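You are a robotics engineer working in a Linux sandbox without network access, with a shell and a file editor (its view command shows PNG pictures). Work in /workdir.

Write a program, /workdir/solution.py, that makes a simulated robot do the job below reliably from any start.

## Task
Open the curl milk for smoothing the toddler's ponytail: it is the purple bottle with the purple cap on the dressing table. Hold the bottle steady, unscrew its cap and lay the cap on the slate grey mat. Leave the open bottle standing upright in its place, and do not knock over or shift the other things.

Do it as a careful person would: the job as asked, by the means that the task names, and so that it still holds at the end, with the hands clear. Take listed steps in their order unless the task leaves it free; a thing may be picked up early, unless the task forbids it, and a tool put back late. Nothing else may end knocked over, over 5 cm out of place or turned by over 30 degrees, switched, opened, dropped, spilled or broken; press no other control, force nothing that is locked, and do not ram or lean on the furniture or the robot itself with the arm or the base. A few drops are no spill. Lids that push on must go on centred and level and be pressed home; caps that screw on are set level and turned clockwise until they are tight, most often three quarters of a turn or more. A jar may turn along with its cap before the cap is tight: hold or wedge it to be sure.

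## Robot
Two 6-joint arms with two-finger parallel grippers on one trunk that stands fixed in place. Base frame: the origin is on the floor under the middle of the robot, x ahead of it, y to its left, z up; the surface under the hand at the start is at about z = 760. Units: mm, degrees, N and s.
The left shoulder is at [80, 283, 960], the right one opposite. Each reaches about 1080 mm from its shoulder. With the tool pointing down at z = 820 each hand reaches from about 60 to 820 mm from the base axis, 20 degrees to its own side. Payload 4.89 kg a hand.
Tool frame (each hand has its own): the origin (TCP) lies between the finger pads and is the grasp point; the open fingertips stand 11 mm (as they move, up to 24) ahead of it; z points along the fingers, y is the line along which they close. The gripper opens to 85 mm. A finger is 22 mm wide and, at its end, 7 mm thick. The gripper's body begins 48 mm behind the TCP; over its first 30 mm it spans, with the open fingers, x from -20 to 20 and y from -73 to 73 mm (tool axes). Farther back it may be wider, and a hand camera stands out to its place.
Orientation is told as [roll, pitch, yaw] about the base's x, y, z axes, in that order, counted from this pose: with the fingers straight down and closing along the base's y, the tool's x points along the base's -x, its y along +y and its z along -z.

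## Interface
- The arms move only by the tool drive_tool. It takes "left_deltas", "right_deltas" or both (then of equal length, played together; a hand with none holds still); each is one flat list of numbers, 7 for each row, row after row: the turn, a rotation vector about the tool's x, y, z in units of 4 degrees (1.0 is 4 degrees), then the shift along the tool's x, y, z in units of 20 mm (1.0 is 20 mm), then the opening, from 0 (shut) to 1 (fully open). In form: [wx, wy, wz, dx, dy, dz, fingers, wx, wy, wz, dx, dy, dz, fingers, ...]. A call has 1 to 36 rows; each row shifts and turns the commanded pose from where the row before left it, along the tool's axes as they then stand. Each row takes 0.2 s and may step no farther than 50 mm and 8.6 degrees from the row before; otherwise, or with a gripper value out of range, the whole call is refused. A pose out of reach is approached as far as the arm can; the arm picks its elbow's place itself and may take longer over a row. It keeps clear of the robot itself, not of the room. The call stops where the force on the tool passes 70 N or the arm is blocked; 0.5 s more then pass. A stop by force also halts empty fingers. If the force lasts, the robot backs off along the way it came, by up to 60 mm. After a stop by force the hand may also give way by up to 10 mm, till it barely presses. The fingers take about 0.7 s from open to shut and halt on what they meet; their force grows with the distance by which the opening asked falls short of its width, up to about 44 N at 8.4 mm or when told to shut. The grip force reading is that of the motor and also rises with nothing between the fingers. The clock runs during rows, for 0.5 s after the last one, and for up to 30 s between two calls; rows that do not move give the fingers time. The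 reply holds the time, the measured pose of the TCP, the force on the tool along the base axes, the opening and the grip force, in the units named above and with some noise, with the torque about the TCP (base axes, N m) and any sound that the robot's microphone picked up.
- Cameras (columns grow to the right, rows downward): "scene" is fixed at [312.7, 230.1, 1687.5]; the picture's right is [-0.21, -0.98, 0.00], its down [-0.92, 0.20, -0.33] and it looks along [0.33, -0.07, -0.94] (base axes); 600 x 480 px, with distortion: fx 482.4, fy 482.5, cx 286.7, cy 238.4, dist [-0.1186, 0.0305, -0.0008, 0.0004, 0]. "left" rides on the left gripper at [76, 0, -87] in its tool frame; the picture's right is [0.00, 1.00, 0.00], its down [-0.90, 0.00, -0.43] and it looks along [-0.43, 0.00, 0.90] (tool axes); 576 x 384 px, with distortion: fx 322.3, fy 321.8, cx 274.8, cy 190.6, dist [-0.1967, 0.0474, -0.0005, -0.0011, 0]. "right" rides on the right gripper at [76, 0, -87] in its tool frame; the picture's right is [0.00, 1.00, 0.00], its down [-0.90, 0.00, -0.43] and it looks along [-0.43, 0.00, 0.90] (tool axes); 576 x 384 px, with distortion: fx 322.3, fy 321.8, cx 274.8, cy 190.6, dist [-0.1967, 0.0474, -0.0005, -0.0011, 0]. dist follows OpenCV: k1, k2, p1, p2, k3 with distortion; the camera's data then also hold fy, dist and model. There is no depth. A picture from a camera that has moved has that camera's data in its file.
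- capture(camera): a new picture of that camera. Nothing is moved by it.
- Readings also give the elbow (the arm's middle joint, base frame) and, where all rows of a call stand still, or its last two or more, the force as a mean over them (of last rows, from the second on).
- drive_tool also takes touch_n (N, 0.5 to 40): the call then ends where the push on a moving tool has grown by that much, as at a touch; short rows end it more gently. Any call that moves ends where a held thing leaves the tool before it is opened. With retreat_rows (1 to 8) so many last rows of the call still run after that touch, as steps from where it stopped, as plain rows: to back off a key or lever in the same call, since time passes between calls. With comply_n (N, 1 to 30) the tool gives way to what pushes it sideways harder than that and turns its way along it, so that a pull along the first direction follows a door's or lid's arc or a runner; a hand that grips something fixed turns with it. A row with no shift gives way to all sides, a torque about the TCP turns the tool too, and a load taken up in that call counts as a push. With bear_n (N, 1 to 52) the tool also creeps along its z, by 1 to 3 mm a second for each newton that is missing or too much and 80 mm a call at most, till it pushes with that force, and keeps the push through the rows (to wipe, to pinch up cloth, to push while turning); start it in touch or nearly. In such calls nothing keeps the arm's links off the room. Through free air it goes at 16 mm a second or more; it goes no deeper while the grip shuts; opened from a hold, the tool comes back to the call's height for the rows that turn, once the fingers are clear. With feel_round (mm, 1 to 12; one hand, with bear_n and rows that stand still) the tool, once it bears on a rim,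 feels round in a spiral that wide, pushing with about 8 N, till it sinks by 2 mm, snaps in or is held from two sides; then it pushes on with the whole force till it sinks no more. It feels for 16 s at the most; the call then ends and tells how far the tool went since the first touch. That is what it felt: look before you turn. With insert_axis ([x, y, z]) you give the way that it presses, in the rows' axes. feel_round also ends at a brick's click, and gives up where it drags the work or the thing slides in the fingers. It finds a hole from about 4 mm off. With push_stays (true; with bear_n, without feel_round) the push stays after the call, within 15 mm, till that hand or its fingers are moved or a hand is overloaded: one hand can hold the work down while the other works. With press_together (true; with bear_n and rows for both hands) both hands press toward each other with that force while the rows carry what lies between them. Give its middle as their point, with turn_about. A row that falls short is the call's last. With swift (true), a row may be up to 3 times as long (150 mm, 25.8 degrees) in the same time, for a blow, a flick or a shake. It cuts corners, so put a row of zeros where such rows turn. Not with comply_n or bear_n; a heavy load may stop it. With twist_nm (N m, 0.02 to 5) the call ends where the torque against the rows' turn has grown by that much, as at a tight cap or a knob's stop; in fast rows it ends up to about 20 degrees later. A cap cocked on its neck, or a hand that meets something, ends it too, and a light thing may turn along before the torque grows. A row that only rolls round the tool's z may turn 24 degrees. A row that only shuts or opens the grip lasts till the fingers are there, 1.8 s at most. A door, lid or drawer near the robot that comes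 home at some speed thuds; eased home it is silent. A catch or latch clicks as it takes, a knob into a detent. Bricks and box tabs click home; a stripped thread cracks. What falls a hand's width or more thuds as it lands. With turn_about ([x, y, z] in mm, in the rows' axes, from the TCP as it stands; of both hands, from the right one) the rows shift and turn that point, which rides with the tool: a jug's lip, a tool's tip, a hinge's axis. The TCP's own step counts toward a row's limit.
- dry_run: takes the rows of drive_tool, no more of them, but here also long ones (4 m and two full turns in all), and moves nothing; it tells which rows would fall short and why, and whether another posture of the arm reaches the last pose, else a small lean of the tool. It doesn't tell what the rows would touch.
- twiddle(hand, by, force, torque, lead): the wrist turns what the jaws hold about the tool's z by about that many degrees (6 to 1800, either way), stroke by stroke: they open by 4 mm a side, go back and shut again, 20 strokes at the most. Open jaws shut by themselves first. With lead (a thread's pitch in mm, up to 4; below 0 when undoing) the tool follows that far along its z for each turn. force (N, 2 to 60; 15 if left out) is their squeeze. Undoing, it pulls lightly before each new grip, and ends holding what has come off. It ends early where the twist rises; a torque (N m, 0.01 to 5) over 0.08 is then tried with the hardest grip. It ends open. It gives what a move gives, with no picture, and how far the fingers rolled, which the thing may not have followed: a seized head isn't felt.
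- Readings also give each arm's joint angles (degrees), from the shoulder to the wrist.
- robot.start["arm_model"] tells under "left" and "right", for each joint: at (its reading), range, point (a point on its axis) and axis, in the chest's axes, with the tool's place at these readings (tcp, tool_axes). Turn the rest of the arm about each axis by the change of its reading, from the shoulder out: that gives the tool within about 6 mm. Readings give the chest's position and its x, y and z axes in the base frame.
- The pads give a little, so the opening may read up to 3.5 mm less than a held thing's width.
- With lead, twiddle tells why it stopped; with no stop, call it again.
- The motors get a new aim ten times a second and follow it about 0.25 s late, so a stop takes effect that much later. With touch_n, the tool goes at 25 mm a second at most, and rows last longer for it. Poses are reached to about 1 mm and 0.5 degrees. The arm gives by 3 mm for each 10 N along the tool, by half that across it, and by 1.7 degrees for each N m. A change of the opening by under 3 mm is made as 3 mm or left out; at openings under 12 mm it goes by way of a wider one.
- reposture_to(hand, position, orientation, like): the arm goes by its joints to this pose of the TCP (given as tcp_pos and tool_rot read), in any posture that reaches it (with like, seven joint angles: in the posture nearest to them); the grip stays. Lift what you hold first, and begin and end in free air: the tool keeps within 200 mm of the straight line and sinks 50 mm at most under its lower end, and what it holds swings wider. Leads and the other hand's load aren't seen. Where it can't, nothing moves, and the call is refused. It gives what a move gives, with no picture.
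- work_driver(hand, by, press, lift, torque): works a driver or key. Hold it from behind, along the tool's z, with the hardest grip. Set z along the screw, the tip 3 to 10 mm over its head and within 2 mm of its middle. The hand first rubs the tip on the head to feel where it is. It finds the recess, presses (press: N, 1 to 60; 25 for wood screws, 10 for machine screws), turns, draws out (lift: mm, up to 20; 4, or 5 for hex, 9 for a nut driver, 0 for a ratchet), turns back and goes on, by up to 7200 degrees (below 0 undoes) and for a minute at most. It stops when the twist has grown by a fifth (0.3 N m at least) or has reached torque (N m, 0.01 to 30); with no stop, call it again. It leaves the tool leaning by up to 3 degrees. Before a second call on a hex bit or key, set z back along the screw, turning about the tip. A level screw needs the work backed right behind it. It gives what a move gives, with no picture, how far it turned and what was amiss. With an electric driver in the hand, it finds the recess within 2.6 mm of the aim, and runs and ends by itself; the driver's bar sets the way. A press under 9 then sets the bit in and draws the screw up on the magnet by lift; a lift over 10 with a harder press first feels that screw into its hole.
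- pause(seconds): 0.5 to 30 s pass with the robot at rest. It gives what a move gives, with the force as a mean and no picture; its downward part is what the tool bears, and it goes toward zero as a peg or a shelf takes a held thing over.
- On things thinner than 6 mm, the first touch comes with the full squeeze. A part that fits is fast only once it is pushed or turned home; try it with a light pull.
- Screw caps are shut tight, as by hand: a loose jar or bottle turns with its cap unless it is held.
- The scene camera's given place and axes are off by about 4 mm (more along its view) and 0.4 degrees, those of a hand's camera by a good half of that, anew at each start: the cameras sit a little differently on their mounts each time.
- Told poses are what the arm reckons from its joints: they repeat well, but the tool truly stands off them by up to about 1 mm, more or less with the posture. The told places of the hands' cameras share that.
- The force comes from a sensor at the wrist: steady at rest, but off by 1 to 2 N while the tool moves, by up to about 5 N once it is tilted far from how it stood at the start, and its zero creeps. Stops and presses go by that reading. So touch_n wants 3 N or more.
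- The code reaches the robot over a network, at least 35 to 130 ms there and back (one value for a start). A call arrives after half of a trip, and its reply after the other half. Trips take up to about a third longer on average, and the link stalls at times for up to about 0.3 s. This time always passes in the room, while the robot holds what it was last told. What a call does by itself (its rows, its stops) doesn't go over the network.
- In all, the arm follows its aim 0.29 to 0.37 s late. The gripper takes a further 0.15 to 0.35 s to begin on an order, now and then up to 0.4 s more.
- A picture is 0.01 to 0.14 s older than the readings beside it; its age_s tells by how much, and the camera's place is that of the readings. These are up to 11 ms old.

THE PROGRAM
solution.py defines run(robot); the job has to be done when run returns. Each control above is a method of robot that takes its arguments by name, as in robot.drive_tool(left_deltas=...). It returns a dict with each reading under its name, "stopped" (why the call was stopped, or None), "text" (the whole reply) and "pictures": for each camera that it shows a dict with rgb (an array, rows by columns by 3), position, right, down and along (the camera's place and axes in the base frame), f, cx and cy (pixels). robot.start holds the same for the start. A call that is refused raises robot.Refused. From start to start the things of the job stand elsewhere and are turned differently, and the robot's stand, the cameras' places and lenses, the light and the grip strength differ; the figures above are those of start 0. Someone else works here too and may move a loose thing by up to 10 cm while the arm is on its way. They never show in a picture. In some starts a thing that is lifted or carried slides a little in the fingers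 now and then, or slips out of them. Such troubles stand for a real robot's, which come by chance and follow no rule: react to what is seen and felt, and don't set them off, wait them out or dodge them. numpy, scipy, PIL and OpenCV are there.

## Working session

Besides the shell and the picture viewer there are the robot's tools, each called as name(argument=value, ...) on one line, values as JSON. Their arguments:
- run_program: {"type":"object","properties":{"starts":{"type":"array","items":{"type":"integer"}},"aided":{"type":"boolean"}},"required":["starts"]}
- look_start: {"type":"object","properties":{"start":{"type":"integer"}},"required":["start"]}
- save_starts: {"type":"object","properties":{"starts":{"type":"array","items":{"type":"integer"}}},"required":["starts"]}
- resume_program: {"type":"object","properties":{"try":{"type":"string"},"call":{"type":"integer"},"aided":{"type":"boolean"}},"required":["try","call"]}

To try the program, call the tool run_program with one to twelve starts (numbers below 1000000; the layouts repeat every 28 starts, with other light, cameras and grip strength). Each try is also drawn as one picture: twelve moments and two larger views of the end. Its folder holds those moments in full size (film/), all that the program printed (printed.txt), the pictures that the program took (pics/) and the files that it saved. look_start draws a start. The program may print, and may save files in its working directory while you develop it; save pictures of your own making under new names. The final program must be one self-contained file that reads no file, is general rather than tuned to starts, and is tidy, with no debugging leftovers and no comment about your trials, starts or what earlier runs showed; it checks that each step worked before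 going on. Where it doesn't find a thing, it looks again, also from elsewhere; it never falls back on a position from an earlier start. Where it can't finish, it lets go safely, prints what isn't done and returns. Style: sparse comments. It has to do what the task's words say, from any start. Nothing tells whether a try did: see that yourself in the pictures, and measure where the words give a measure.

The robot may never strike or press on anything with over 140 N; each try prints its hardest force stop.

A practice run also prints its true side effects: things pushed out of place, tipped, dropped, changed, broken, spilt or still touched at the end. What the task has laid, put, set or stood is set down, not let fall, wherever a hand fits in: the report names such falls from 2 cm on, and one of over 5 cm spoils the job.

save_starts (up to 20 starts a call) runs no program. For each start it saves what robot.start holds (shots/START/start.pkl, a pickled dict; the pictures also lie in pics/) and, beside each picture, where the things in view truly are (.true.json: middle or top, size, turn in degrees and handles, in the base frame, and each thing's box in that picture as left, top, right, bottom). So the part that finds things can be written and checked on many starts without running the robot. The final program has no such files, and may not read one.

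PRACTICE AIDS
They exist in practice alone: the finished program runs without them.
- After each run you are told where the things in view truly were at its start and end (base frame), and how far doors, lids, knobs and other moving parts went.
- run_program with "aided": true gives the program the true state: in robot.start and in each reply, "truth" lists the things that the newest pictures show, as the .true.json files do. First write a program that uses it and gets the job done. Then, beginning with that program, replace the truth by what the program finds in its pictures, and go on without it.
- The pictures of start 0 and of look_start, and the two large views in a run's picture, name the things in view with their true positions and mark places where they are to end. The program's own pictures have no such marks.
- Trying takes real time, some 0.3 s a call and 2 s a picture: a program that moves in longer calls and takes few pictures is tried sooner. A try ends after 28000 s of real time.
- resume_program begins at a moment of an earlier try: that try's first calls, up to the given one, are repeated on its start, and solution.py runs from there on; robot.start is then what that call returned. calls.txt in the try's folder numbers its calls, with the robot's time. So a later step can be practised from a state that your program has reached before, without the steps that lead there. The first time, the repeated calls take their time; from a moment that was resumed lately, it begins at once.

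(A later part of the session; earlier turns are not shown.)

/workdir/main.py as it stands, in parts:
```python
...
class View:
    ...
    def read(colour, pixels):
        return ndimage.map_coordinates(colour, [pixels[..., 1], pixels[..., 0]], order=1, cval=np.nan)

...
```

```bash
cd /workdir && ls && wc -l main.py debug.py && cat main.py | sed -n 1,520p
```

```text
a.txt
b.txt
c1.py
cl
cl.npy
cl.pkl
dc.py
debug.py
dr.py
fake.py
lib.py
main.py
main_v1.py
pics
runs
shots
solution.py
st.py
start0
t1.py
t10.py
t11.py
t2.py
t3.py
t4.py
t5.py
t6.py
t7.py
t8.py
t8b.py
t9.py
tools.py
  875 main.py
   41 debug.py
  916 total
"""Open the purple bottle: one hand holds it, the other unscrews the cap and lays it on the mat."""
from collections import namedtuple
from itertools import product

import cv2
import numpy as np
from scipy import ndimage
from scipy.spatial.distance import cdist
from scipy.spatial.transform import Rotation

TABLE = 760.0
BOTTLE_RADIUS, BOTTLE_HEIGHT = 26.0, 181.0
CAP_RADIUS, CAP_HEIGHT, COLLAR_HEIGHT = 16.0, 20.0, 6.0
BOTTLE_PROFILE = ((122, BOTTLE_RADIUS), (136, 23), (153, 14), (162, CAP_RADIUS))
MAT_SIZE, MAT_THICKNESS = (240.0, 210.0), 5.0
CAP_TOP = TABLE + BOTTLE_HEIGHT
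MAT_TOP = TABLE + MAT_THICKNESS

SURVEY_HEIGHT = TABLE + 390
TRAVEL_HEIGHT = TABLE + 350
SURVEY_SHIFTS = (0, -25, 20, -45, 10, -12)
OPEN, BOTTLE_OPENING, PICK_OPENING, CAP_OPENING = 85.0, 78.0, 56.0, 46.0
BOTTLE_WIDTHS, CAP_WIDTHS, LOOSE_CAP_WIDTHS = (42, 58), (27, 38), (15, 40)
STROKE, MAX_STROKES, THREAD_PITCH, CAP_LIFT = 90.0, 16, 3.0, 55.0
LEANS = (0, 8, -8, 16, -16, 24, -24)

UP = np.array([0.0, 0.0, 1.0])
TOOL_DOWN = np.diag([-1.0, 1.0, -1.0])
RING = np.array([[np.cos(a), np.sin(a)] for a in np.radians(np.arange(0, 360, 10))])

Pose = namedtuple("Pose", "p R")
Plan = namedtuple("Plan", "score gap choice")
NO_PLAN = Plan(-np.inf, -np.inf, None)


class Setback(Exception):
    """A step did not work out."""


# Geometry

def turn(axis, degrees):
    return Rotation.from_euler(axis, degrees, degrees=True).as_matrix()


def at_height(xy, z):
    xy = np.asarray(xy, float)
    return np.concatenate([xy, np.full(xy.shape[:-1] + (1,), z)], -1)


def shifted(pose, by):
    return Pose(pose.p + by, pose.R)


def apart(a, b):
    return np.linalg.norm(a.p - b.p) > 8 or Rotation.from_matrix(a.R.T @ b.R).magnitude() > np.radians(6)


def ramp(value, zero, one):
    return np.clip((value - zero) / (one - zero), 0, 1)


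def floor_grid(cell):
    return np.dstack(np.meshgrid(np.arange(200, 1000, cell), np.arange(-750, 750, cell), indexing="ij"))


def cylinder(xy, radius, bottom, top):
    return np.vstack([at_height(xy + radius * RING, z) for z in (bottom, top)])


def fingertip(opening):
    """How far the fingertips stand ahead of the TCP."""
    return 24 - 13 * (opening / OPEN) ** 2


def line(a, b, step=35.0, long_way=False):
    """Poses after a up to b, one for each row; long_way rolls the wrist the other way round."""
    normal = np.cross(a.R[:, 2], b.R[:, 2])
    sine = np.linalg.norm(normal)
    swing = normal / max(sine, 1e-12) * np.arctan2(sine, a.R[:, 2] @ b.R[:, 2])
    rest = (Rotation.from_rotvec(swing).as_matrix() @ a.R).T @ b.R
    roll = np.arctan2(rest[1, 0], rest[0, 0])
    if long_way:
        roll -= np.copysign(2 * np.pi, roll)
    angle = np.degrees(np.hypot(np.linalg.norm(swing), roll))
    rows = int(np.ceil(max(np.linalg.norm(b.p - a.p) / step, angle / 7, 1)))
    t = np.arange(1, rows + 1)[:, None] / rows
    axes = Rotation.from_rotvec(t * swing).as_matrix() @ a.R @ Rotation.from_rotvec(t * roll * UP).as_matrix()
    return [Pose(p, R) for p, R in zip(a.p + t * (b.p - a.p), axes)]


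def through(stations, step=35.0):
    return [pose for a, b in zip(stations, stations[1:]) for pose in line(a, b, step)]


def hold_stations(xy, heading, pitch, height):
    """The way down beside the bottle and in round its body, with the camera under the hand."""
    R = turn("z", heading) @ turn("y", pitch - 90) @ TOOL_DOWN
    grip = Pose(at_height(xy, TABLE + height) - 6 * R[:, 2], R)
    before = shifted(grip, -60 * R[:, 2])
    return [shifted(before, 130 * UP), before, grip]


def cap_grip(xy, top, yaw, lean):
    """Pads on the cap's wall, tips short of its lower edge. The tool leans about its closing line."""
    R = turn("z", yaw) @ turn("y", lean) @ TOOL_DOWN
    tips = top - CAP_HEIGHT + 3 + 11 * abs(R[2, 0])
    return Pose(at_height(xy, tips) - fingertip(2 * CAP_RADIUS) * R[:, 2], R)


def stroke(xy, top, yaw, lean, rise=0.0):
    """One anticlockwise stroke about the cap's axis, centred on yaw."""
    return [cap_grip(xy, top + t * rise, yaw + (t - 0.5) * STROKE, lean) for t in np.linspace(0, 1, 16)]


def unscrew_stations(xy, yaw, lean):
    arc = stroke(xy, CAP_TOP, yaw, lean)[::3]
    return [shifted(arc[0], CAP_LIFT * UP), *arc, shifted(arc[-1], CAP_LIFT * UP)]


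def lay_stations(xy, yaw, lean, surface=MAT_TOP):
    grip = cap_grip(xy, surface + CAP_HEIGHT, yaw, lean)
    above = at_height(grip.p[:2], TRAVEL_HEIGHT)
    return [Pose(above, turn("z", yaw) @ TOOL_DOWN), Pose(above, grip.R), shifted(grip, 30 * UP), grip]


# Seeing

class View:
    """A hand camera's picture, with colour maps that are NaN where the fingers hide the room."""

    def __init__(self, picture, opening):
        self.rgb = np.asarray(picture["rgb"], np.uint8)
        self.eye = np.asarray(picture["position"], float)
        self.axes = np.column_stack([picture["right"], picture["down"], picture["along"]])
        self.lens = np.array([[picture["f"], 0, picture["cx"]], [0, picture["fy"], picture["cy"]], [0, 0, 1]])
        self.dist = np.asarray(picture["dist"], float)

        row, col = np.indices(self.rgb.shape[:2])
        below, aside = (row - picture["cy"]) / picture["fy"], abs(col - picture["cx"]) / picture["f"]
        between = (aside < opening / 290) & (below < 0.55) & (opening > CAP_OPENING - 5)
        self.visible = (below < (0.11 if opening > 80 else 0.02)) | between

        log = np.log(self.smoothed(0.8) + 6)
        green = log[..., 1]
        tint = log[..., [0, 2]] - green[..., None]
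        unclipped = self.rgb.max(2) < 250
        white = unclipped & (green >= np.median(green[unclipped]))
        red, blue = np.moveaxis(tint - np.median(tint[white], 0), 2, 0)
        shade = green - np.median(green[white])
        hidden = np.where(self.visible, 0, np.nan).astype(np.float32)
        self.purple = ramp(np.minimum(red, 0.8 * blue), 0.04, 0.15) + hidden
        self.lilac = self.purple * ramp(blue - 0.85 * red, -0.02, 0.05)
        self.slate = ramp(blue - red, 0.06, 0.2) * ramp(red, 0.08, 0) * ramp(shade, -0.15, -0.45) + hidden

    def smoothed(self, sigma):
        return cv2.GaussianBlur(self.rgb.astype(np.float32), (0, 0), sigma)

    def project(self, points):
        x, y, z = np.moveaxis((points - self.eye) @ self.axes, -1, 0)
        x, y = x / np.maximum(z, 1), y / np.maximum(z, 1)
        k1, k2, p1, p2, k3 = self.dist
        r2 = x * x + y * y
        gain = 1 + r2 * (k1 + r2 * (k2 + r2 * k3))
        u = x * gain + 2 * p1 * x * y + p2 * (r2 + 2 * x * x)
        v = y * gain + 2 * p2 * x * y + p1 * (r2 + 2 * y * y)
        pixels = np.stack([u, v], -1) * self.lens.diagonal()[:2] + self.lens[:2, 2]
        return np.where(((z > 1) & (r2 < 4))[..., None], pixels, -1e3)

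    @staticmethod
    def read(colour, pixels):
        return ndimage.map_coordinates(colour, [pixels[..., 1], pixels[..., 0]], order=1, cval=np.nan)

    def sample(self, colour, points):
        return self.read(colour, self.project(points))

    def cap_outline(self, xy, top=CAP_TOP, height=CAP_HEIGHT + COLLAR_HEIGHT):
        """Lilac inside less lilac outside, along the outline of a cap at xy."""
        pixels = self.project(cylinder(xy, CAP_RADIUS, top - height, top))
        edge = pixels[np.argmax(RING @ pixels.T, 1)]
        scale = self.lens[0, 0] / np.linalg.norm(at_height(xy, top) - self.eye)
        out = np.multiply.outer([0.7, 2, 3.5], RING) * scale
        return (self.read(self.lilac, edge - out) - self.read(self.lilac, edge + out)).ravel()

    def loose_cap_outline(self, xy):
        return self.cap_outline(xy, TABLE + MAT_THICKNESS / 2 + CAP_HEIGHT, CAP_HEIGHT)

    def body_outline(self, xy):
        """Purple inside less purple outside, on the weaker flank at each height of an upright bottle at xy."""
        side, out, height = np.meshgrid([-1, 1], [1, 2.5, 4], np.arange(10, BOTTLE_HEIGHT, 6), indexing="ij")
        radius = np.interp(height, *zip(*BOTTLE_PROFILE))
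        dx, dy = self.eye[:2] - xy
        angle = np.arctan2(dy, dx) + side * np.arccos(radius / max(np.hypot(dx, dy), BOTTLE_RADIUS))

        def flank(at):
            points = np.stack([xy[0] + at * np.cos(angle), xy[1] + at * np.sin(angle), TABLE + height], -1)
            return self.sample(self.purple, points)

        return (flank(radius - out) - flank(radius + out)).min(0).ravel()

    def bottle_outline(self, xy):
        return np.concatenate([self.cap_outline(xy), self.body_outline(xy)])

    def bare_mat(self, xy):
        """How slate grey the least grey direction round xy is."""
        disc = xy + np.multiply.outer(np.arange(18, 31, 4), RING)
        return support(self.sample(self.slate, at_height(disc, MAT_TOP)), 0.1).min()


def support(values, doubt):
    """Mean of the values that were seen, drawn toward zero where these are few."""
    return np.nansum(values, 0) / (np.isfinite(values).sum(0) + doubt)


def fit_outline(views, outline, xy):
    """The place near xy where the outline fits best, and its contrast there."""
    def contrast(place):
        return support(np.concatenate([outline(view, place) for view in views]), 10)

    for step in (3, 1, 0.3):
        xy = max((xy + step * np.array(d) for d in product(range(-3, 4), repeat=2)), key=contrast)
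    return xy, contrast(xy)


def elect(views, places, votes, outline, what):
    """The place with most votes, refined by fitting the outline in the views that voted for it."""
    best = np.argmax(support(votes, 3))
    witnesses = [view for view, vote in zip(views, votes) if vote[best] > 0.5]
    if len(witnesses) >= 2:
        xy, contrast = fit_outline(witnesses, outline, places[best])
        if contrast > 0.22:
            return xy
    raise Setback(f"{what} was not found")


def find_bottle(views):
    places = floor_grid(5).reshape(-1, 2)
    votes = [view.sample(view.lilac, at_height(places, CAP_TOP - 8))
             * view.sample(view.purple, at_height(places, TABLE + 115))
             * view.sample(view.purple, at_height(places, TABLE + 50)) for view in views]
    return elect(views, places, votes, View.bottle_outline, "the purple bottle with the purple cap")


def find_loose_cap(views, bottle):
    places = floor_grid(4).reshape(-1, 2)
    places = places[np.linalg.norm(places - bottle, axis=1) > BOTTLE_RADIUS + CAP_HEIGHT / 2]
    patch = at_height(places + 6 * RING[::9, None], TABLE + 13)
    votes = [view.sample(view.lilac, patch).mean(0) for view in views]
    return elect(views, places, votes, View.loose_cap_outline, "the loose cap")


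def is_capped(views, bottle):
    mouth = at_height(bottle + 5 * RING[::9], CAP_TOP - 4)
    return support(np.concatenate([view.sample(view.lilac, mouth) for view in views]), 3) > 0.35


def find_mat(views):
    """The spots on the mat with room for the cap and the fingers."""
    cell = 3
    grid = floor_grid(cell)
    seen = np.sort([view.sample(view.slate, at_height(grid, MAT_TOP)) for view in views], 0)
    slate = np.nan_to_num(np.take_along_axis(seen, np.isfinite(seen).sum(0, keepdims=True) // 2, 0)[0])
    half = np.array(MAT_SIZE) / 2
    offsets = cell * np.dstack(np.mgrid[-62:63, -62:63])
    fits = []
    for yaw in range(0, 180, 3):
        axes = turn("z", yaw)[:2, :2]
        beyond = (abs(offsets @ axes) - half).max(2)
        inside, border = (beyond < 0) & (beyond > -30), (beyond >= 0) & (beyond < 15)
        match = cv2.filter2D(slate, -1, inside / inside.sum() - border / border.sum(),
                             borderType=cv2.BORDER_CONSTANT)
        fits.append((match.max(), grid.reshape(-1, 2)[match.argmax()], axes))
    contrast, centre, axes = max(fits, key=lambda fit: fit[0])
    if contrast < 0.35:
        raise Setback("the slate grey mat was not found")
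    mat = (abs((grid - centre) @ axes) < half).all(2)
    bare = mat & (ndimage.median_filter(slate, 3) > 0.5 * np.median(slate[mat]))
    room = cell * ndimage.distance_transform_edt(bare)[::5, ::5]
    return grid[::5, ::5][room >= max(30, min(42, room.max() - 5))]


class Stereo:
    """Heights of the edges in a view, from sweeping a level plane through its neighbours."""

    SIZE = (450, 300)
    LENS = np.array([[200.0, 0, 218], [0, 200, 150], [0, 0, 1]])

    def __init__(self, view, ignored):
        self.eye = view.eye
        self.matrix = self.LENS @ view.axes.T
        maps = cv2.initUndistortRectifyMap(view.lens, view.dist, None, self.LENS, self.SIZE, cv2.CV_32FC1)
        image = np.sqrt(view.smoothed(0.9) + 4)
        image = cv2.remap(image, *maps, cv2.INTER_LINEAR, borderMode=cv2.BORDER_REPLICATE)
        visible = cv2.erode(cv2.remap(view.visible.astype(np.uint8), *maps, cv2.INTER_NEAREST), np.ones((5, 5))) > 0
        detail = (image - cv2.GaussianBlur(image, (0, 0), 2)) * visible[..., None]
        energy = cv2.blur((detail ** 2).sum(2), (5, 5))
        grain = max(np.percentile(energy[visible], 15), 1e-4)
        self.detail = detail / np.sqrt(energy + 4 * grain)[..., None]
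        silhouette = cv2.convexHull(self.project(ignored).astype(np.int32))
        wanted = cv2.fillConvexPoly(visible.astype(np.uint8), silhouette, 0) > 0
        self.sure = wanted & (energy > 6 * grain)
        self.weight = 1 / np.sqrt(self.overlap(self.detail) + 0.05)
        self.height = np.zeros(visible.shape, np.float32)

    def project(self, points):
        u, v, w = self.matrix @ (points - self.eye).T
        return np.column_stack([u, v]) / np.maximum(w, 1)[:, None]

    def overlap(self, detail):
        return cv2.blur(cv2.transform(detail * self.detail, np.ones((1, 3))), (7, 7))

    def plane(self, z):
        return self.matrix @ np.column_stack([[1, 0, 0], [0, 1, 0], z * UP - self.eye])

    def sweep(self, neighbours):
        best = np.zeros(self.height.shape, np.float32)
        flags = cv2.INTER_LINEAR | cv2.WARP_INVERSE_MAP
        for z in self.eye[2] - 1 / np.linspace(1 / self.eye[2], 1 / 160, 125):
            score = np.zeros_like(best)
            for other in neighbours:
                warp = other.plane(z) @ np.linalg.inv(self.plane(z))
                match = self.overlap(cv2.warpPerspective(other.detail, warp, self.SIZE, flags=flags))
                match *= self.weight * cv2.warpPerspective(other.weight, warp, self.SIZE, flags=flags)
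                score += np.maximum(match - 0.5, 0)
            self.height[score > best] = z
            best = np.maximum(best, score)
        self.sure &= best > 0.45

    def points(self):
        row, col = np.nonzero(self.sure & (self.height > TABLE - 15))
        rays = np.column_stack([col, row, np.ones_like(row)]) @ np.linalg.inv(self.matrix).T
        return self.eye + rays * ((self.height[row, col] - self.eye[2]) / rays[:, 2])[:, None]

    def verdict(self, points):
        """Which points this view confirms, and which it sees through."""
        height = ndimage.map_coordinates(self.height * self.sure, self.project(points).T[::-1], order=0)
        return np.array([abs(height - points[:, 2]) < 7, (height > TABLE - 15) & (height < points[:, 2] - 25)], int)


def point_cloud(views, ignored):
    """Points on the things that one camera saw, but for what lies in the hull of the ignored points."""
    frames = [Stereo(view, ignored) for view in views]
    for frame in frames:
        frame.sweep(sorted(frames, key=lambda other: np.linalg.norm(other.eye - frame.eye))[1:6])
    points = np.vstack([frame.points() for frame in frames])
    confirmed, seen_through = sum(frame.verdict(points) for frame in frames)
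    return points[(confirmed >= 3) & (confirmed > seen_through)]


class Room:
    """Distance to whatever stands up from the table. What lies beyond the ground seen counts as a wall."""

    CELL = 5

    def __init__(self, points, shoulders):
        grid = floor_grid(self.CELL)
        self.origin = at_height(grid[0, 0], TABLE)
        cells = np.round((points - self.origin) / self.CELL).astype(int)
        inside = ((cells[:, :2] >= 0) & (cells[:, :2] < grid.shape[:2])).all(1)
        levels = np.arange(95, dtype=np.float32)
        count = np.zeros(grid.shape[:2] + levels.shape, np.float32)
        np.add.at(count, tuple(cells[inside & (points[:, 2] > TABLE + 18)].T), 1)
        solid = (count > 0) & (ndimage.uniform_filter(count, 3) > 12 / 27)
        # Plain tops show only their rims, so the hollows are filled.
        top = ndimage.grey_closing(np.where(solid, levels, -1).max(2),
                                   footprint=cv2.getStructuringElement(cv2.MORPH_ELLIPSE, (13, 13)))

        known = np.vstack([points[:, :2]] + [shoulder[:2] + 480 * RING for shoulder in shoulders])
        hull = cv2.convexHull(np.round((known - self.origin[:2]) / self.CELL).astype(np.int32)[:, ::-1].copy())
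        top[cv2.fillConvexPoly(np.zeros(top.shape, np.uint8), hull, 1) == 0] = levels[-1]

        squared = np.full_like(count, np.inf)
        for level in np.unique(top[top >= 0]):
            aside = cv2.distanceTransform((top < level).astype(np.uint8), cv2.DIST_L2, cv2.DIST_MASK_PRECISE)
            np.minimum(squared, aside[..., None] ** 2 + np.maximum(levels - level, 0) ** 2, out=squared)
        self.field = self.CELL * np.sqrt(squared)

    def distance(self, points):
        cells = np.moveaxis((points - self.origin) / self.CELL, -1, 0)
        return ndimage.map_coordinates(self.field, cells, order=1, mode="nearest")


# Planning

def hand_balls(opening):
    """Balls (x, y, z, radius) in the tool's frame that cover the gripper and its camera."""
    half, tip = opening / 2, fingertip(opening)
    quarter = [(6, half + 3.5, tip - back, 6) for back in (6, 17, 29)]
    quarter += [(7, half + 13, tip - 47, 14), (7, 50 + half / 5, tip - 64, 15), (7, 50 + half / 5, -75, 15)]
    balls = [(i * x, j * y, z, r) for x, y, z, r in quarter for i, j in product((-1, 1), repeat=2)]
    balls += [(0, y, -70, 22) for y in (-28, 0, 28)] + [(81, 0, -98, 21), (55, 0, -108, 14)]
    return np.array(balls, float)


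def bottle_balls(xy):
    return np.array([[*xy, z, BOTTLE_RADIUS] for z in np.arange(TABLE + 20, CAP_TOP - 10, 20)])


class Arm:
    """Closed-form model of an arm in the posture that it starts in."""

    # From the upper arm to the flange. The wrist's sensor cannot feel these links, so they get a wider berth.
    COUNTS, RADII, BERTHS = (8, 4, 14, 6, 5, 7), (55, 58, 40, 42, 42, 42), (30, 30, 30, 26, 12, 0)

    def __init__(self, model, chest):
        joints = np.array(model["point"]) + chest
        axis = np.array(model["axis"][1])
        self.base = joints[0]
        self.offset = (joints - self.base) @ axis
        flat = joints - np.outer(self.offset, axis)
        self.upper, self.fore = np.linalg.norm(flat[3] - flat[1]), np.linalg.norm(flat[4] - flat[3])
        to_tcp = np.array(model["tcp"]) + chest - joints[5]
        self.hand = to_tcp @ model["tool_axes"][2]
        self.wrist = np.sqrt(to_tcp @ to_tcp - self.hand ** 2)

    def balls(self, poses, opening, spare=1.0):
        """Balls that cover the arm at each pose of a path, or None if its joints have too little to spare."""
        p, R = np.array([pose.p for pose in poses]), np.array([pose.R for pose in poses])
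        x, y, z = np.moveaxis(R, 2, 0)
        wrist3 = p - self.hand * z
        dx, dy, _ = (wrist3 - self.base).T
        pan = np.arctan2(dy, dx) - np.arcsin(np.clip(self.offset[5] / np.hypot(dx, dy), -1, 1))
        side = np.column_stack([-np.sin(pan), np.cos(pan), np.zeros_like(pan)])
        link = np.cross(z, side)
        bend = np.linalg.norm(link, axis=1, keepdims=True)
        link /= np.maximum(bend, 1e-9)
        roll = np.degrees(np.arctan2((y * link).sum(1), -(x * link).sum(1)))
        wrist2 = wrist3 - self.wrist * link
        chord = wrist2 - self.offset[5] * side - self.base
        span = np.linalg.norm(chord, axis=1, keepdims=True)
        slack = min((self.upper + self.fore - span.max()) / 12, (np.hypot(dx, dy).min() - 180) / 40,
                    (bend.min() - 0.14) / 0.1, (180 - abs(np.unwrap(roll, period=360)).max()) / 12)
        if slack < spare:
            return None
        along = np.minimum((span ** 2 + self.upper ** 2 - self.fore ** 2) / (2 * span), self.upper)
        elbow = self.base + (along * chord + np.sqrt(self.upper ** 2 - along ** 2) * np.cross(chord, side)) / span
        wrist1 = self.base + chord + self.offset[4] * side
        outward = -np.sign(self.offset[5]) * side
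        shoulder, knuckle = self.base + self.offset[1] * side, elbow + self.offset[1] * side
        links = [(shoulder, knuckle), (knuckle, elbow), (elbow + self.offset[3] * side, wrist1),
                 (wrist1 + 20 * outward, wrist2), (wrist2 - 20 * link, wrist3), (wrist3 - 20 * z, p - 105 * z)]
        hand = hand_balls(opening)
        centres = [np.linspace(a, b, count, axis=1) for (a, b), count in zip(links, self.COUNTS)]
        centres.append(p[:, None] + hand[:, :3] @ R.transpose(0, 2, 1))
        radii = np.concatenate([np.repeat(self.RADII, self.COUNTS), hand[:, 3]])
        return np.dstack([np.concatenate(centres, 1), np.tile(radii, (len(p), 1))])

    def aloft(self, pose):
        """The pose at travel height, drawn toward the shoulder as far as the reach demands."""
        high = Pose(at_height(pose.p[:2], max(pose.p[2], TRAVEL_HEIGHT)), pose.R)
        inward = at_height(self.base[:2] - pose.p[:2], 0)
        for share in np.arange(0, 0.3, 0.02):
            if self.balls([shifted(high, share * inward)], OPEN) is not None:
                return shifted(high, share * inward)
        return high

    def rate(self, poses, opening, room, others, spare=1.0):
        """A soft minimum of the gaps that the arm's parts keep along a path, and the narrowest gap."""
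        balls = self.balls(poses, opening, spare)
        if balls is None:
            return -np.inf, -np.inf
        centres, radii = balls[..., :3], balls[0, :, 3]
        gaps = (cdist(centres.reshape(-1, 3), others[:, :3]) - others[:, 3]).min(1).reshape(len(poses), -1)
        if room:
            berths = np.pad(np.repeat(self.BERTHS, self.COUNTS), (0, len(radii) - sum(self.COUNTS)))
            gaps = np.minimum(gaps, room.distance(centres) - berths)
        # Only the pads, the smallest balls, may come down to the table.
        gaps = np.minimum(gaps, np.where(radii > radii.min(), centres[..., 2] - TABLE - 8, np.inf)).min(0) - radii
        return -8 * np.log(np.exp(-gaps / 8).sum() + np.exp(-5)), gaps.min()

    def choose(self, choices, stations, opening, room, others):
        """The best of (cost, choice) pairs, going by the room left along stations(*choice)."""
        best = NO_PLAN
        for cost, choice in sorted(choices, key=lambda pair: pair[0]):
            way = stations(*choice)
            if self.rate(way, opening, room, others)[0] - cost > best.score:
                score, gap = self.rate(through([self.aloft(way[0])] + way, 15), opening, room, others)
                if gap > 0 and score - cost > best.score:
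                    best = Plan(score - cost, gap, choice)
        return best

    def rest(self):
        return Pose(at_height(self.base[:2] * [1, 0.85] + [320, 0], SURVEY_HEIGHT), TOOL_DOWN)


def plan_hold(arm, bottle, room, others):
    choices = [(0.3 * abs(pitch - 30) + 0.2 * abs(height - 95), (bottle, heading, pitch, height))
               for heading, pitch, height in product(range(0, 360, 5), (25, 30, 33), (85, 95, 105))]
    return arm.choose(choices, hold_stations, BOTTLE_OPENING, room, others)


def plan_unscrew(arm, bottle, lean, room, others):
    choices = [(0.1 * abs(lean), (bottle, yaw, lean)) for yaw in range(0, 360, 10)]
    return arm.choose(choices, unscrew_stations, CAP_OPENING, room, others)


def plan_lay(arm, spots, lean, room, others):
    """Where and how to lay the cap, preferring the near part of the mat."""
    away = np.linalg.norm(spots, axis=1)
    choices = [(0.3 * extra, (spot, yaw, lean))
               for spot, extra in zip(spots, away - away.min()) for yaw in range(0, 360, 15)]
    return arm.choose(choices, lay_stations, CAP_OPENING, room, others)


def plan_pick(arm, cap, lean, room, others):
    choices = [(0.1 * abs(lean), (cap, yaw, lean, TABLE)) for yaw in range(0, 360, 10)]
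    return arm.choose(choices, lay_stations, PICK_OPENING, room, others)


def joint_score(*plans):
    return -np.logaddexp.reduce([-plan.score / 8 for plan in plans])


# Acting

class Hand:
    """One arm of the robot with its gripper."""

    def __init__(self, body, name):
        self.body, self.name = body, name
```

```bash
cd /workdir && cat main.py | sed -n 521,1200p
```

```text
        self.arm = Arm(body.state["arm_model"][name], np.array(body.state["chest position"]))
        self.aim = self.pose()
        self.opening = OPEN
        self.way_out = None

    def reading(self, key):
        return np.array(self.body.state[f"{self.name}_{key}"], float)

    def pose(self):
        return Pose(self.reading("tcp_pos"), turn("xyz", self.reading("tool_rot")) @ TOOL_DOWN)

    def balls(self):
        return self.arm.balls([self.aim], self.reading("grip_width"), spare=-np.inf)[0]

    def rows(self, poses):
        rows = []
        for a, b in zip([self.aim] + poses, poses):
            spin = Rotation.from_matrix(a.R.T @ b.R).as_rotvec(degrees=True)
            rows += [*spin / 4, *(b.p - a.p) @ a.R / 20, self.opening / OPEN]
        return [float(value) for value in rows]

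    def follow(self, poses):
        self.body.move({self: poses})

    def go(self, pose, step=20.0):
        self.follow(line(self.aim, pose, step))

    def feel(self, pose, step, force):
        """Move toward pose; tells whether something stopped the hand."""
        return self.body.drive({self: line(self.aim, pose, step)}, touch_n=force) is not None

    def approach(self, pose, what):
        if self.feel(pose, 5, 6):
            raise Setback(f"the {self.name} hand was stopped on its way to {what}")

    def grip(self, opening):
        self.opening = opening
        self.follow([self.aim] * 3)

    def holds(self, widths):
        return self.opening == 0 and widths[0] < self.reading("grip_width") < widths[1]

    def confirm(self, widths, what):
        if not self.holds(widths):
            raise Setback(f"{what} is not in the {self.name} hand")

    def off_centre(self, push):
        """How far a gripped thing stands off the middle of the jaws, judged by its push on them."""
        closing = self.aim.R[:, 1]
        return closing[:2] * np.clip(0.3 * push @ closing, -2, 2)

    def back_out(self):
        """Let go of what is not carried and leave it the way that the hand came."""
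        if self.way_out is not None:
            if self.opening == 0:
                width = self.reading("grip_width")
                for opening in (width + 7, 1.55 * width + 2):
                    self.grip(min(opening, OPEN))
            self.go(Pose(self.way_out, self.aim.R), 8)
            self.way_out = None

    def look(self):
        return View(self.body.robot.capture(camera=self.name)["pictures"][self.name], self.reading("grip_width"))


class Body:
    """Both hands, and the moves that have to mind the room and each other."""

    def __init__(self, robot):
        self.robot, self.state = robot, robot.start
        self.hands = [Hand(self, "left"), Hand(self, "right")]

    def other(self, hand):
        return self.hands[1 - self.hands.index(hand)]

    def drive(self, paths, **guard):
        """Play a path for each hand given; returns why it was stopped, if it was."""
        length = max(map(len, paths.values())) + 1
        paths = {hand: path + path[-1:] * (length - len(path)) for hand, path in paths.items()}
        for first in range(0, length, 36):
            parts = {hand: path[first:first + 36] for hand, path in paths.items()}
            deltas = {f"{hand.name}_deltas": hand.rows(part) for hand, part in parts.items()}
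            self.state = self.robot.drive_tool(**deltas, **guard)
            for hand in self.hands:
                hand.aim = hand.pose()
            if self.state["stopped"]:
                return self.state["stopped"]
            for hand, part in parts.items():
                if apart(hand.aim, part[-1]):
                    raise Setback(f"the {hand.name} arm fell short of its aim")
                # A gripping hand yields under load, so its reading is no base for the next move.
                if hand.opening == 0:
                    hand.aim = part[-1]
        return None

    def move(self, paths):
        stopped = self.drive(paths)
        if stopped:
            raise Setback(f"a move was {stopped}")

    def travel(self, hand, goal, room=None, step=30.0):
        """Up, across and down to goal, turning on whichever part of the way leaves most room."""
        a, b = hand.arm.aloft(hand.aim), hand.arm.aloft(goal)
        others, width = self.other(hand).balls(), hand.reading("grip_width")
        best = NO_PLAN
        for long_way, shares in product((False, True), ((0, 1), (0.5, 0.5), (0, 0), (1, 1))):
            begin, end = (Pose(a.p + share * (b.p - a.p), R) for share, R in zip(shares, (a.R, b.R)))
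            path = through([hand.aim, a, begin], step) + line(begin, end, step, long_way)
            path += through([end, b, goal], step)
            score, gap = hand.arm.rate(path, width, room, others, spare=0.2)
            if gap > -10 and score - 0.2 * len(path) > best.score:
                best = Plan(score - 0.2 * len(path), gap, path)
        if not best.choice:
            raise Setback(f"the {hand.name} hand has no clear way")
        hand.follow(best.choice)

    def withdraw(self):
        """Clear both hands, first the one that comes from above. Returns the hand that carries the cap, if any."""
        carrier = None
        for hand in sorted(self.hands, key=lambda hand: hand.aim.R[2, 2]):
            hand.back_out()
            self.travel(hand, hand.arm.rest())
            if hand.holds(LOOSE_CAP_WIDTHS):
                carrier = hand
            elif hand.opening < OPEN:
                hand.grip(OPEN)
        return carrier

    def survey(self, shift):
        """Pictures from a grid of places over the table, a list for each hand."""
        views = [[], []]
        for row, x in enumerate(np.arange(380, 741, 90) + shift):
            for lane in (2, 1, 0) if row % 2 else (0, 1, 2):
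                paths = {}
                for hand, side, out in zip(self.hands, (1, -1), (lane, 2 - lane)):
                    goal = Pose(at_height([x, side * (100 + 105 * out)], SURVEY_HEIGHT),
                                turn("x", side * 6 * out) @ TOOL_DOWN)
                    paths[hand] = line(hand.aim, goal)
                self.move(paths)
                for hand, taken in zip(self.hands, views):
                    taken.append(hand.look())
        self.move({hand: line(hand.aim, hand.arm.rest()) for hand in self.hands})
        return views


class Job:
    """The steps of the task. After a setback, work() takes up from the state that things are in."""

    def __init__(self, robot):
        self.body = Body(robot)
        self.room = self.bottle = self.spots = None
        self.least_contrast = 0.2
        self.lean = 0
        self.unscrewed = self.cap_laid = False

    def work(self, shift):
        carrier = self.body.withdraw()
        left, right = self.body.survey(shift)
        self.spots = find_mat(left + right)
        if carrier:
            self.map_room(left, right, self.bottle, BOTTLE_RADIUS, CAP_TOP)
            self.lay_cap(carrier)
        elif self.unscrewed and not is_capped(left + right, self.bottle):
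            cap = find_loose_cap(left + right, self.bottle)
            self.map_room(left, right, cap, CAP_RADIUS, MAT_TOP + 2 * CAP_RADIUS)
            self.lay_cap(self.pick_up(cap))
        else:
            self.bottle = find_bottle(left + right)
            self.map_room(left, right, self.bottle, BOTTLE_RADIUS, CAP_TOP)
            holder, turner, hold, unscrew = self.share_work()
            self.hold_bottle(holder, *hold.choice[1:])
            self.unscrew(turner, *unscrew.choice[1:])
            self.lay_cap(turner)
            self.release_bottle(holder)
        self.body.withdraw()

    def map_room(self, left, right, xy, radius, top):
        """Map everything but the thing that is to be gripped."""
        ignored = cylinder(xy, radius + 15, TABLE, top)
        self.room = Room(np.vstack([point_cloud(left, ignored), point_cloud(right, ignored)]),
                         [hand.arm.base for hand in self.body.hands])

    def in_the_way(self, hand):
        return np.vstack([self.body.other(hand).balls(), bottle_balls(self.bottle)])

    def share_work(self):
        """Which hand holds the bottle and how, such that the other can unscrew the cap and lay it down."""
        options = []
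        for holder, turner in (self.body.hands, self.body.hands[::-1]):
            hold = plan_hold(holder.arm, self.bottle, self.room, turner.balls())
            if not hold.choice:
                continue
            holding = holder.arm.balls(hold_stations(*hold.choice)[-1:], 2 * BOTTLE_RADIUS)[0]
            with_bottle = np.vstack([holding, bottle_balls(self.bottle)])
            for lean in LEANS:
                unscrew = plan_unscrew(turner.arm, self.bottle, lean, self.room, holding)
                lay = plan_lay(turner.arm, self.spots, lean, self.room, with_bottle) if unscrew.choice else NO_PLAN
                if lay.choice:
                    options.append((joint_score(hold, unscrew, lay), holder, turner, hold, unscrew))
        if not options:
            raise Setback("there is no clear way to work on the bottle")
        return max(options, key=lambda option: option[0])[1:]

    def sight(self, hand, outline, expected, what, within=np.inf):
        xy, contrast = fit_outline([hand.look()], outline, expected)
        if contrast < self.least_contrast or np.linalg.norm(xy - expected) > within:
            # Glare can spoil a close look, so each fresh survey is trusted over it a little more.
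            self.least_contrast *= 0.7
            raise Setback(f"{what} is not where it was expected")
        return xy

    def hold_bottle(self, hand, *approach):
        above, before, _ = hold_stations(self.bottle, *approach)
        self.body.travel(hand, above, self.room)
        for pose in line(above, before, 50):
            self.sight(hand, View.body_outline, self.bottle, "the bottle")
            hand.approach(pose, "the bottle")
        self.bottle = self.sight(hand, View.body_outline, self.bottle, "the bottle", 12)
        _, before, grip = hold_stations(self.bottle, *approach)
        hand.way_out = before.p
        for pose in line(before, grip, 35):
            hand.approach(pose, "the bottle")
            self.sight(hand, View.body_outline, self.bottle, "the bottle", 10)
        hand.grip(2 * BOTTLE_RADIUS + 8)
        hand.grip(0)
        hand.confirm(BOTTLE_WIDTHS, "the bottle")

    def unscrew(self, hand, yaw, lean):
        self.lean = lean
        self.body.travel(hand, unscrew_stations(self.bottle, yaw, lean)[0], self.room)
        hand.grip(CAP_OPENING)
        seen = self.sight(hand, View.cap_outline, self.bottle, "the cap")
        axis, top = self.bottle + np.clip((seen - self.bottle) / 3, -2, 2), CAP_TOP
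        above, around = unscrew_stations(axis, yaw, lean)[:2]
        hand.go(above)
        hand.way_out = above.p
        hand.approach(around, "the cap")
        for count in range(MAX_STROKES):
            free = hand.reading("force")
            hand.grip(0)
            hand.confirm(CAP_WIDTHS, "the cap")
            self.body.other(hand).confirm(BOTTLE_WIDTHS, "the bottle")
            axis = axis + hand.off_centre(hand.reading("force") - free)
            rise = min(THREAD_PITCH * STROKE / 360, CAP_TOP + THREAD_PITCH - top)
            hand.follow(stroke(axis, top, yaw, lean, rise))
            top += rise
            loaded = hand.reading("force")
            if self.lift_cap(hand, max(4, count)):
                return
            axis = axis + hand.off_centre(loaded - hand.reading("force"))
            hand.follow(stroke(axis, top, yaw, lean)[::-1])
        raise Setback("the cap does not come off")

    def lift_cap(self, hand, pull):
        """Take the cap off if a light pull does it; else open the fingers round it again."""
        seated = hand.aim
        if hand.feel(shifted(seated, 14 * UP), 1, pull) and hand.holds(CAP_WIDTHS):
            hand.go(Pose(at_height(hand.aim.p[:2], seated.p[2]), hand.aim.R), 3)
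            hand.grip(CAP_OPENING)
            return False
        self.unscrewed, hand.way_out = True, None
        hand.go(shifted(seated, CAP_LIFT * UP), 8)
        hand.confirm(LOOSE_CAP_WIDTHS, "the cap")
        return True

    def pick_up(self, cap):
        """Take up a cap that lies loose, with whichever hand has more room; returns that hand."""
        options = []
        for hand, lean in product(self.body.hands, LEANS):
            pick = plan_pick(hand.arm, cap, lean, self.room, self.in_the_way(hand))
            lay = plan_lay(hand.arm, self.spots, lean, self.room, self.in_the_way(hand)) if pick.choice else NO_PLAN
            if lay.choice:
                options.append((joint_score(pick, lay), hand, lean, pick))
        if not options:
            raise Setback("the loose cap is out of reach")
        _, hand, self.lean, pick = max(options, key=lambda option: option[0])
        hand.grip(PICK_OPENING)
        near = lay_stations(*pick.choice)[2]
        self.body.travel(hand, shifted(near, 150 * UP), self.room)
        hand.approach(shifted(near, 40 * UP), "the loose cap")
        cap = self.sight(hand, View.loose_cap_outline, cap, "the loose cap")
        near, grip = lay_stations(cap, *pick.choice[1:])[2:]
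        hand.approach(near, "the loose cap")
        hand.way_out = near.p
        hand.feel(grip, 2, 4)
        hand.go(shifted(hand.aim, 2 * UP))
        hand.grip(0)
        hand.confirm(LOOSE_CAP_WIDTHS, "the cap")
        hand.way_out = None
        hand.go(near, 8)
        return hand

    def set_down(self, hand, grip):
        """Lower the carried cap from just above until it bears, and let go."""
        near = hand.aim
        touched = hand.feel(shifted(grip, -12 * UP), 1.5, 4.5)
        hand.confirm(LOOSE_CAP_WIDTHS, "the cap")
        if not touched or hand.aim.p[2] > grip.p[2] + 16:
            raise Setback("the cap could not be set down")
        hand.way_out = near.p
        hand.back_out()

    def lay_cap(self, hand):
        lay = plan_lay(hand.arm, self.spots, self.lean, self.room, self.in_the_way(hand))
        if not lay.choice:
            raise Setback("there is no clear way down to the mat")
        spot = lay.choice[0]
        lookout, above, near, grip = lay_stations(*lay.choice)
        self.body.travel(hand, lookout, self.room, 20)
        hand.confirm(LOOSE_CAP_WIDTHS, "the cap")
        if hand.look().bare_mat(spot) < self.least_contrast:
            self.least_contrast *= 0.5
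            raise Setback("the chosen spot is no longer bare mat")
        hand.go(above)
        hand.approach(near, "the mat")
        self.set_down(hand, grip)
        hand.follow(through([near, above, lookout], 25))
        self.sight(hand, View.loose_cap_outline, spot, "the cap", 16)
        self.cap_laid = True

    def release_bottle(self, hand):
        hand.back_out()
        _, contrast = fit_outline([hand.look()], View.body_outline, self.bottle)
        if contrast < self.least_contrast:
            print("Not done: the open bottle is not seen standing in its place.")

    def give_up(self):
        """Clear both hands; a cap that is still being carried is rested on the bottle again."""
        hand = self.body.withdraw()
        if hand:
            plan = plan_unscrew(hand.arm, self.bottle, self.lean, self.room, self.body.other(hand).balls())
            if not plan.choice:
                raise Setback("there is no clear way back to the bottle")
            grip = cap_grip(self.bottle, CAP_TOP + THREAD_PITCH, *plan.choice[1:])
            self.body.travel(hand, shifted(grip, 35 * UP), self.room, 20)
            self.set_down(hand, grip)
            self.body.withdraw()


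def run(robot):
    job = Job(robot)
    for shift in SURVEY_SHIFTS:
        try:
            job.work(shift)
            return
        except (Setback, robot.Refused) as trouble:
            print(f"Setback: {trouble}.")
        if job.cap_laid:
            break
    try:
        job.give_up()
    except (Setback, robot.Refused) as trouble:
        print(f"Not done: the hands are not clear, as {trouble}.")
    if not job.cap_laid:
        print("Not done: the cap is not on the mat." if job.unscrewed else "Not done: the bottle is not open.")
```

```bash
cd /workdir && cat debug.py; cat tools.py
```

```text
import sys as _sys, pickle as _pk
np.set_printoptions(suppress=True,precision=1,linewidth=200)
def _log(*a):
    with open('log.txt','a') as f: print(*a,file=f)
_drive=Body.drive
def _d(self,paths,**g):
    who=[]; f=_sys._getframe(1)
    while f and f.f_code.co_name not in('work','run'): who.append(f.f_code.co_name); f=f.f_back
    try: return _drive(self,paths,**g)
    finally:
        for h,p in paths.items():
            e=Rotation.from_matrix(p[-1].R@h.pose().R.T).as_rotvec(degrees=True)
            if 'survey' in who and not self.state['stopped'] and h.name=='right': continue
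            _log(' ',self.state['clock'],'.'.join(w for w in who[::-1] if w not in('move','follow')),h.name[0],len(p),h.pose().p,'err',h.pose().p-p[-1].p,e,'F',h.reading('force'),'w',h.reading('grip_width'),h.reading('grip_force'),(self.state['stopped'] or '').replace('the force on the tool changed by as much as was asked','TOUCH').split('; the commanded')[0], [l for l in self.state['text'].split('\n') if not l.startswith(('left_','right_','chest','clock','stopped')) and 'joints allow' not in l] or '')
Body.drive=_d
def _wrap(name,fmt):
    f=globals()[name]
    def g(*a,**k):
        r=f(*a,**k); _log('*',name,fmt(a,r)); return r
    globals()[name]=g
_wrap('fit_outline',lambda a,r:f'{a[1].__name__} {len(a[0])} {a[2]} {r[0]} d={np.linalg.norm(a[2]-r[0]):.1f} c={r[1]:.2f}')
_wrap('find_mat',lambda a,r:(len(r),r.mean(0)))
_wrap('is_capped',lambda a,r:r)
for _n in ('plan_hold','plan_unscrew','plan_lay','plan_pick'): _wrap(_n,lambda a,r:f'{r.score:.0f} gap {r.gap:.0f} {r.choice}')
_sw=Job.share_work
def _s(self):
    r=_sw(self); _log('* CHOSEN',r[0].name,f'hold {r[2].gap:.0f} {r[2].choice[1:]} unscrew {r[3].gap:.0f} {r[3].choice[1:]}'); return r
Job.share_work=_s
_bm=View.bare_mat
def _b(self,xy):
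    r=_bm(self,xy); _log(f'* bare {r:.2f}'); return r
View.bare_mat=_b
def _si(self,*a): _log('SETBACK',*a); Exception.__init__(self,*a)
Setback.__init__=_si
_k=[0]; _ri=Room.__init__; _mr=Job.map_room
def _r(self,P,sh): self.P=P.astype(np.float32); _ri(self,P,sh)
def _m(self,*a):
    _mr(self,*a); _pk.dump((self.room.P,self.spots,self.bottle),open(f'room{_k[0]}.pkl','wb')); _k[0]+=1
Room.__init__=_r; Job.map_room=_m
import pickle, json, numpy as np, cv2
from PIL import Image
def load(s):
    return pickle.load(open(f'/workdir/shots/{s}/start.pkl','rb'))
def truth(s):
    d={}
    for c in ['scene','left','right']:
        try:
            for t in json.load(open(f'/workdir/shots/{s}/pics/000_{c}.true.json'))['things']: d.setdefault(t['name'],t)
        except FileNotFoundError: pass
    return d
def grid(ims,n,out):
    h=max(i.shape[0] for i in ims); w=max(i.shape[1] for i in ims)
    R=(len(ims)+n-1)//n
    G=np.zeros((R*h,n*w,3),np.uint8)
    for k,i in enumerate(ims):
        if i.ndim==2: i=np.dstack([i]*3)
        G[(k//n)*h:(k//n)*h+i.shape[0],(k%n)*w:(k%n)*w+i.shape[1]]=i
    Image.fromarray(G).save(out)
def pic(path):
    path=path.replace('.png','').replace('.json','')
    p=json.load(open(path+'.json'))
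    p={k:(np.array(v,float) if isinstance(v,list) else v) for k,v in p.items()}
    p['rgb']=np.array(Image.open(path+'.png').convert('RGB'))
    return p
def show(run,names,n=3,out='/workdir/pics/v.png',scale=1):
    ims=[]
    for k in names:
        im=pic(f'/workdir/runs/{run}/pics/{k}')['rgb'].copy()
        cv2.putText(im,k,(5,20),0,.6,(255,255,0),1)
        ims.append(cv2.resize(im,None,fx=scale,fy=scale,interpolation=cv2.INTER_AREA))
    grid(ims,n,out)
```

```bash
cd /workdir && python - <<'E'
s=open('main.py').read()
a="(bend.min() - 0.14) / 0.1, (180 - abs(np.unwrap(roll, period=360)).max()) / 12)"
b="(bend.min() - 0.175) / 0.065, (175 - abs(np.unwrap(roll, period=360)).max()) / 7)"
assert a in s
open('main.py','w').write(s.replace(a,b))
E
cat main.py debug.py > solution.py; cat fake.py | head -50; timeout 300 python fake.py | tail -5; ls runs | tail -20; free -m
```

```text
import numpy as np, copy
from scipy.spatial.transform import Rotation
from tools import load
import main as M
class Fake:
    class Refused(Exception): pass
    def __init__(s,k):
        s.start=load(k); s.s={k:v for k,v in s.start.items() if k!='pictures'}; s.n=0
    def drive_tool(s,**kw):
        for h in('left','right'):
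            if h+'_deltas' not in kw: continue
            p=np.array(s.s[h+'_tcp_pos'],float); R=M.turn('xyz',s.s[h+'_tool_rot'])@M.TOOL_DOWN
            rows=np.reshape(kw[h+'_deltas'],(-1,7)); assert len(rows)<=36
            for r in rows:
                assert np.linalg.norm(r[:3])*4<8.6 and np.linalg.norm(r[3:6])*20<50
                p=p+R@r[3:6]*20; R=R@Rotation.from_rotvec(r[:3]*4,degrees=True).as_matrix(); s.n+=1
            s.s[h+'_tcp_pos']=p; s.s[h+'_tool_rot']=Rotation.from_matrix(R@M.TOOL_DOWN).as_euler('xyz',degrees=True); s.s[h+'_grip_width']=r[6]*85
        s.s['stopped']=None
        return dict(s.s)
if __name__=='__main__':
    for k in range(40):
        out=[]
        for rev in (0,1):
            f=Fake(k); b=M.Body(f)
            try:
                for h in b.hands[::1-2*rev]: b.travel(h,h.arm.rest())
                out.append(f.n)
            except M.Setback as e: out.append(e)
        print(k,np.round(f.start['left_tcp_pos']),np.round(f.start['right_tcp_pos']),out)
35 [ 543.  381. 1107.] [ 470.  -57. 1156.] [26, 26]
36 [ 587.  278. 1126.] [ 535. -166. 1084.] [26, 26]
37 [ 574.  364. 1134.] [ 520. -208. 1075.] [25, 25]
38 [ 585.  358. 1121.] [ 550. -112. 1115.] [26, 26]
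39 [ 574.  189. 1101.] [ 528. -310. 1157.] [24, 24]
003_start5
004_start0
004_start2
005_start17
005_start7
006_start100
006_start101
006_start102
006_start103
006_start104
006_start105
006_start106
006_start107
006_start108
006_start109
006_start110
006_start111
               total        used        free      shared  buff/cache   available
Mem:            3984         352        3216          13         636        3632
Swap:              0           0           0
```

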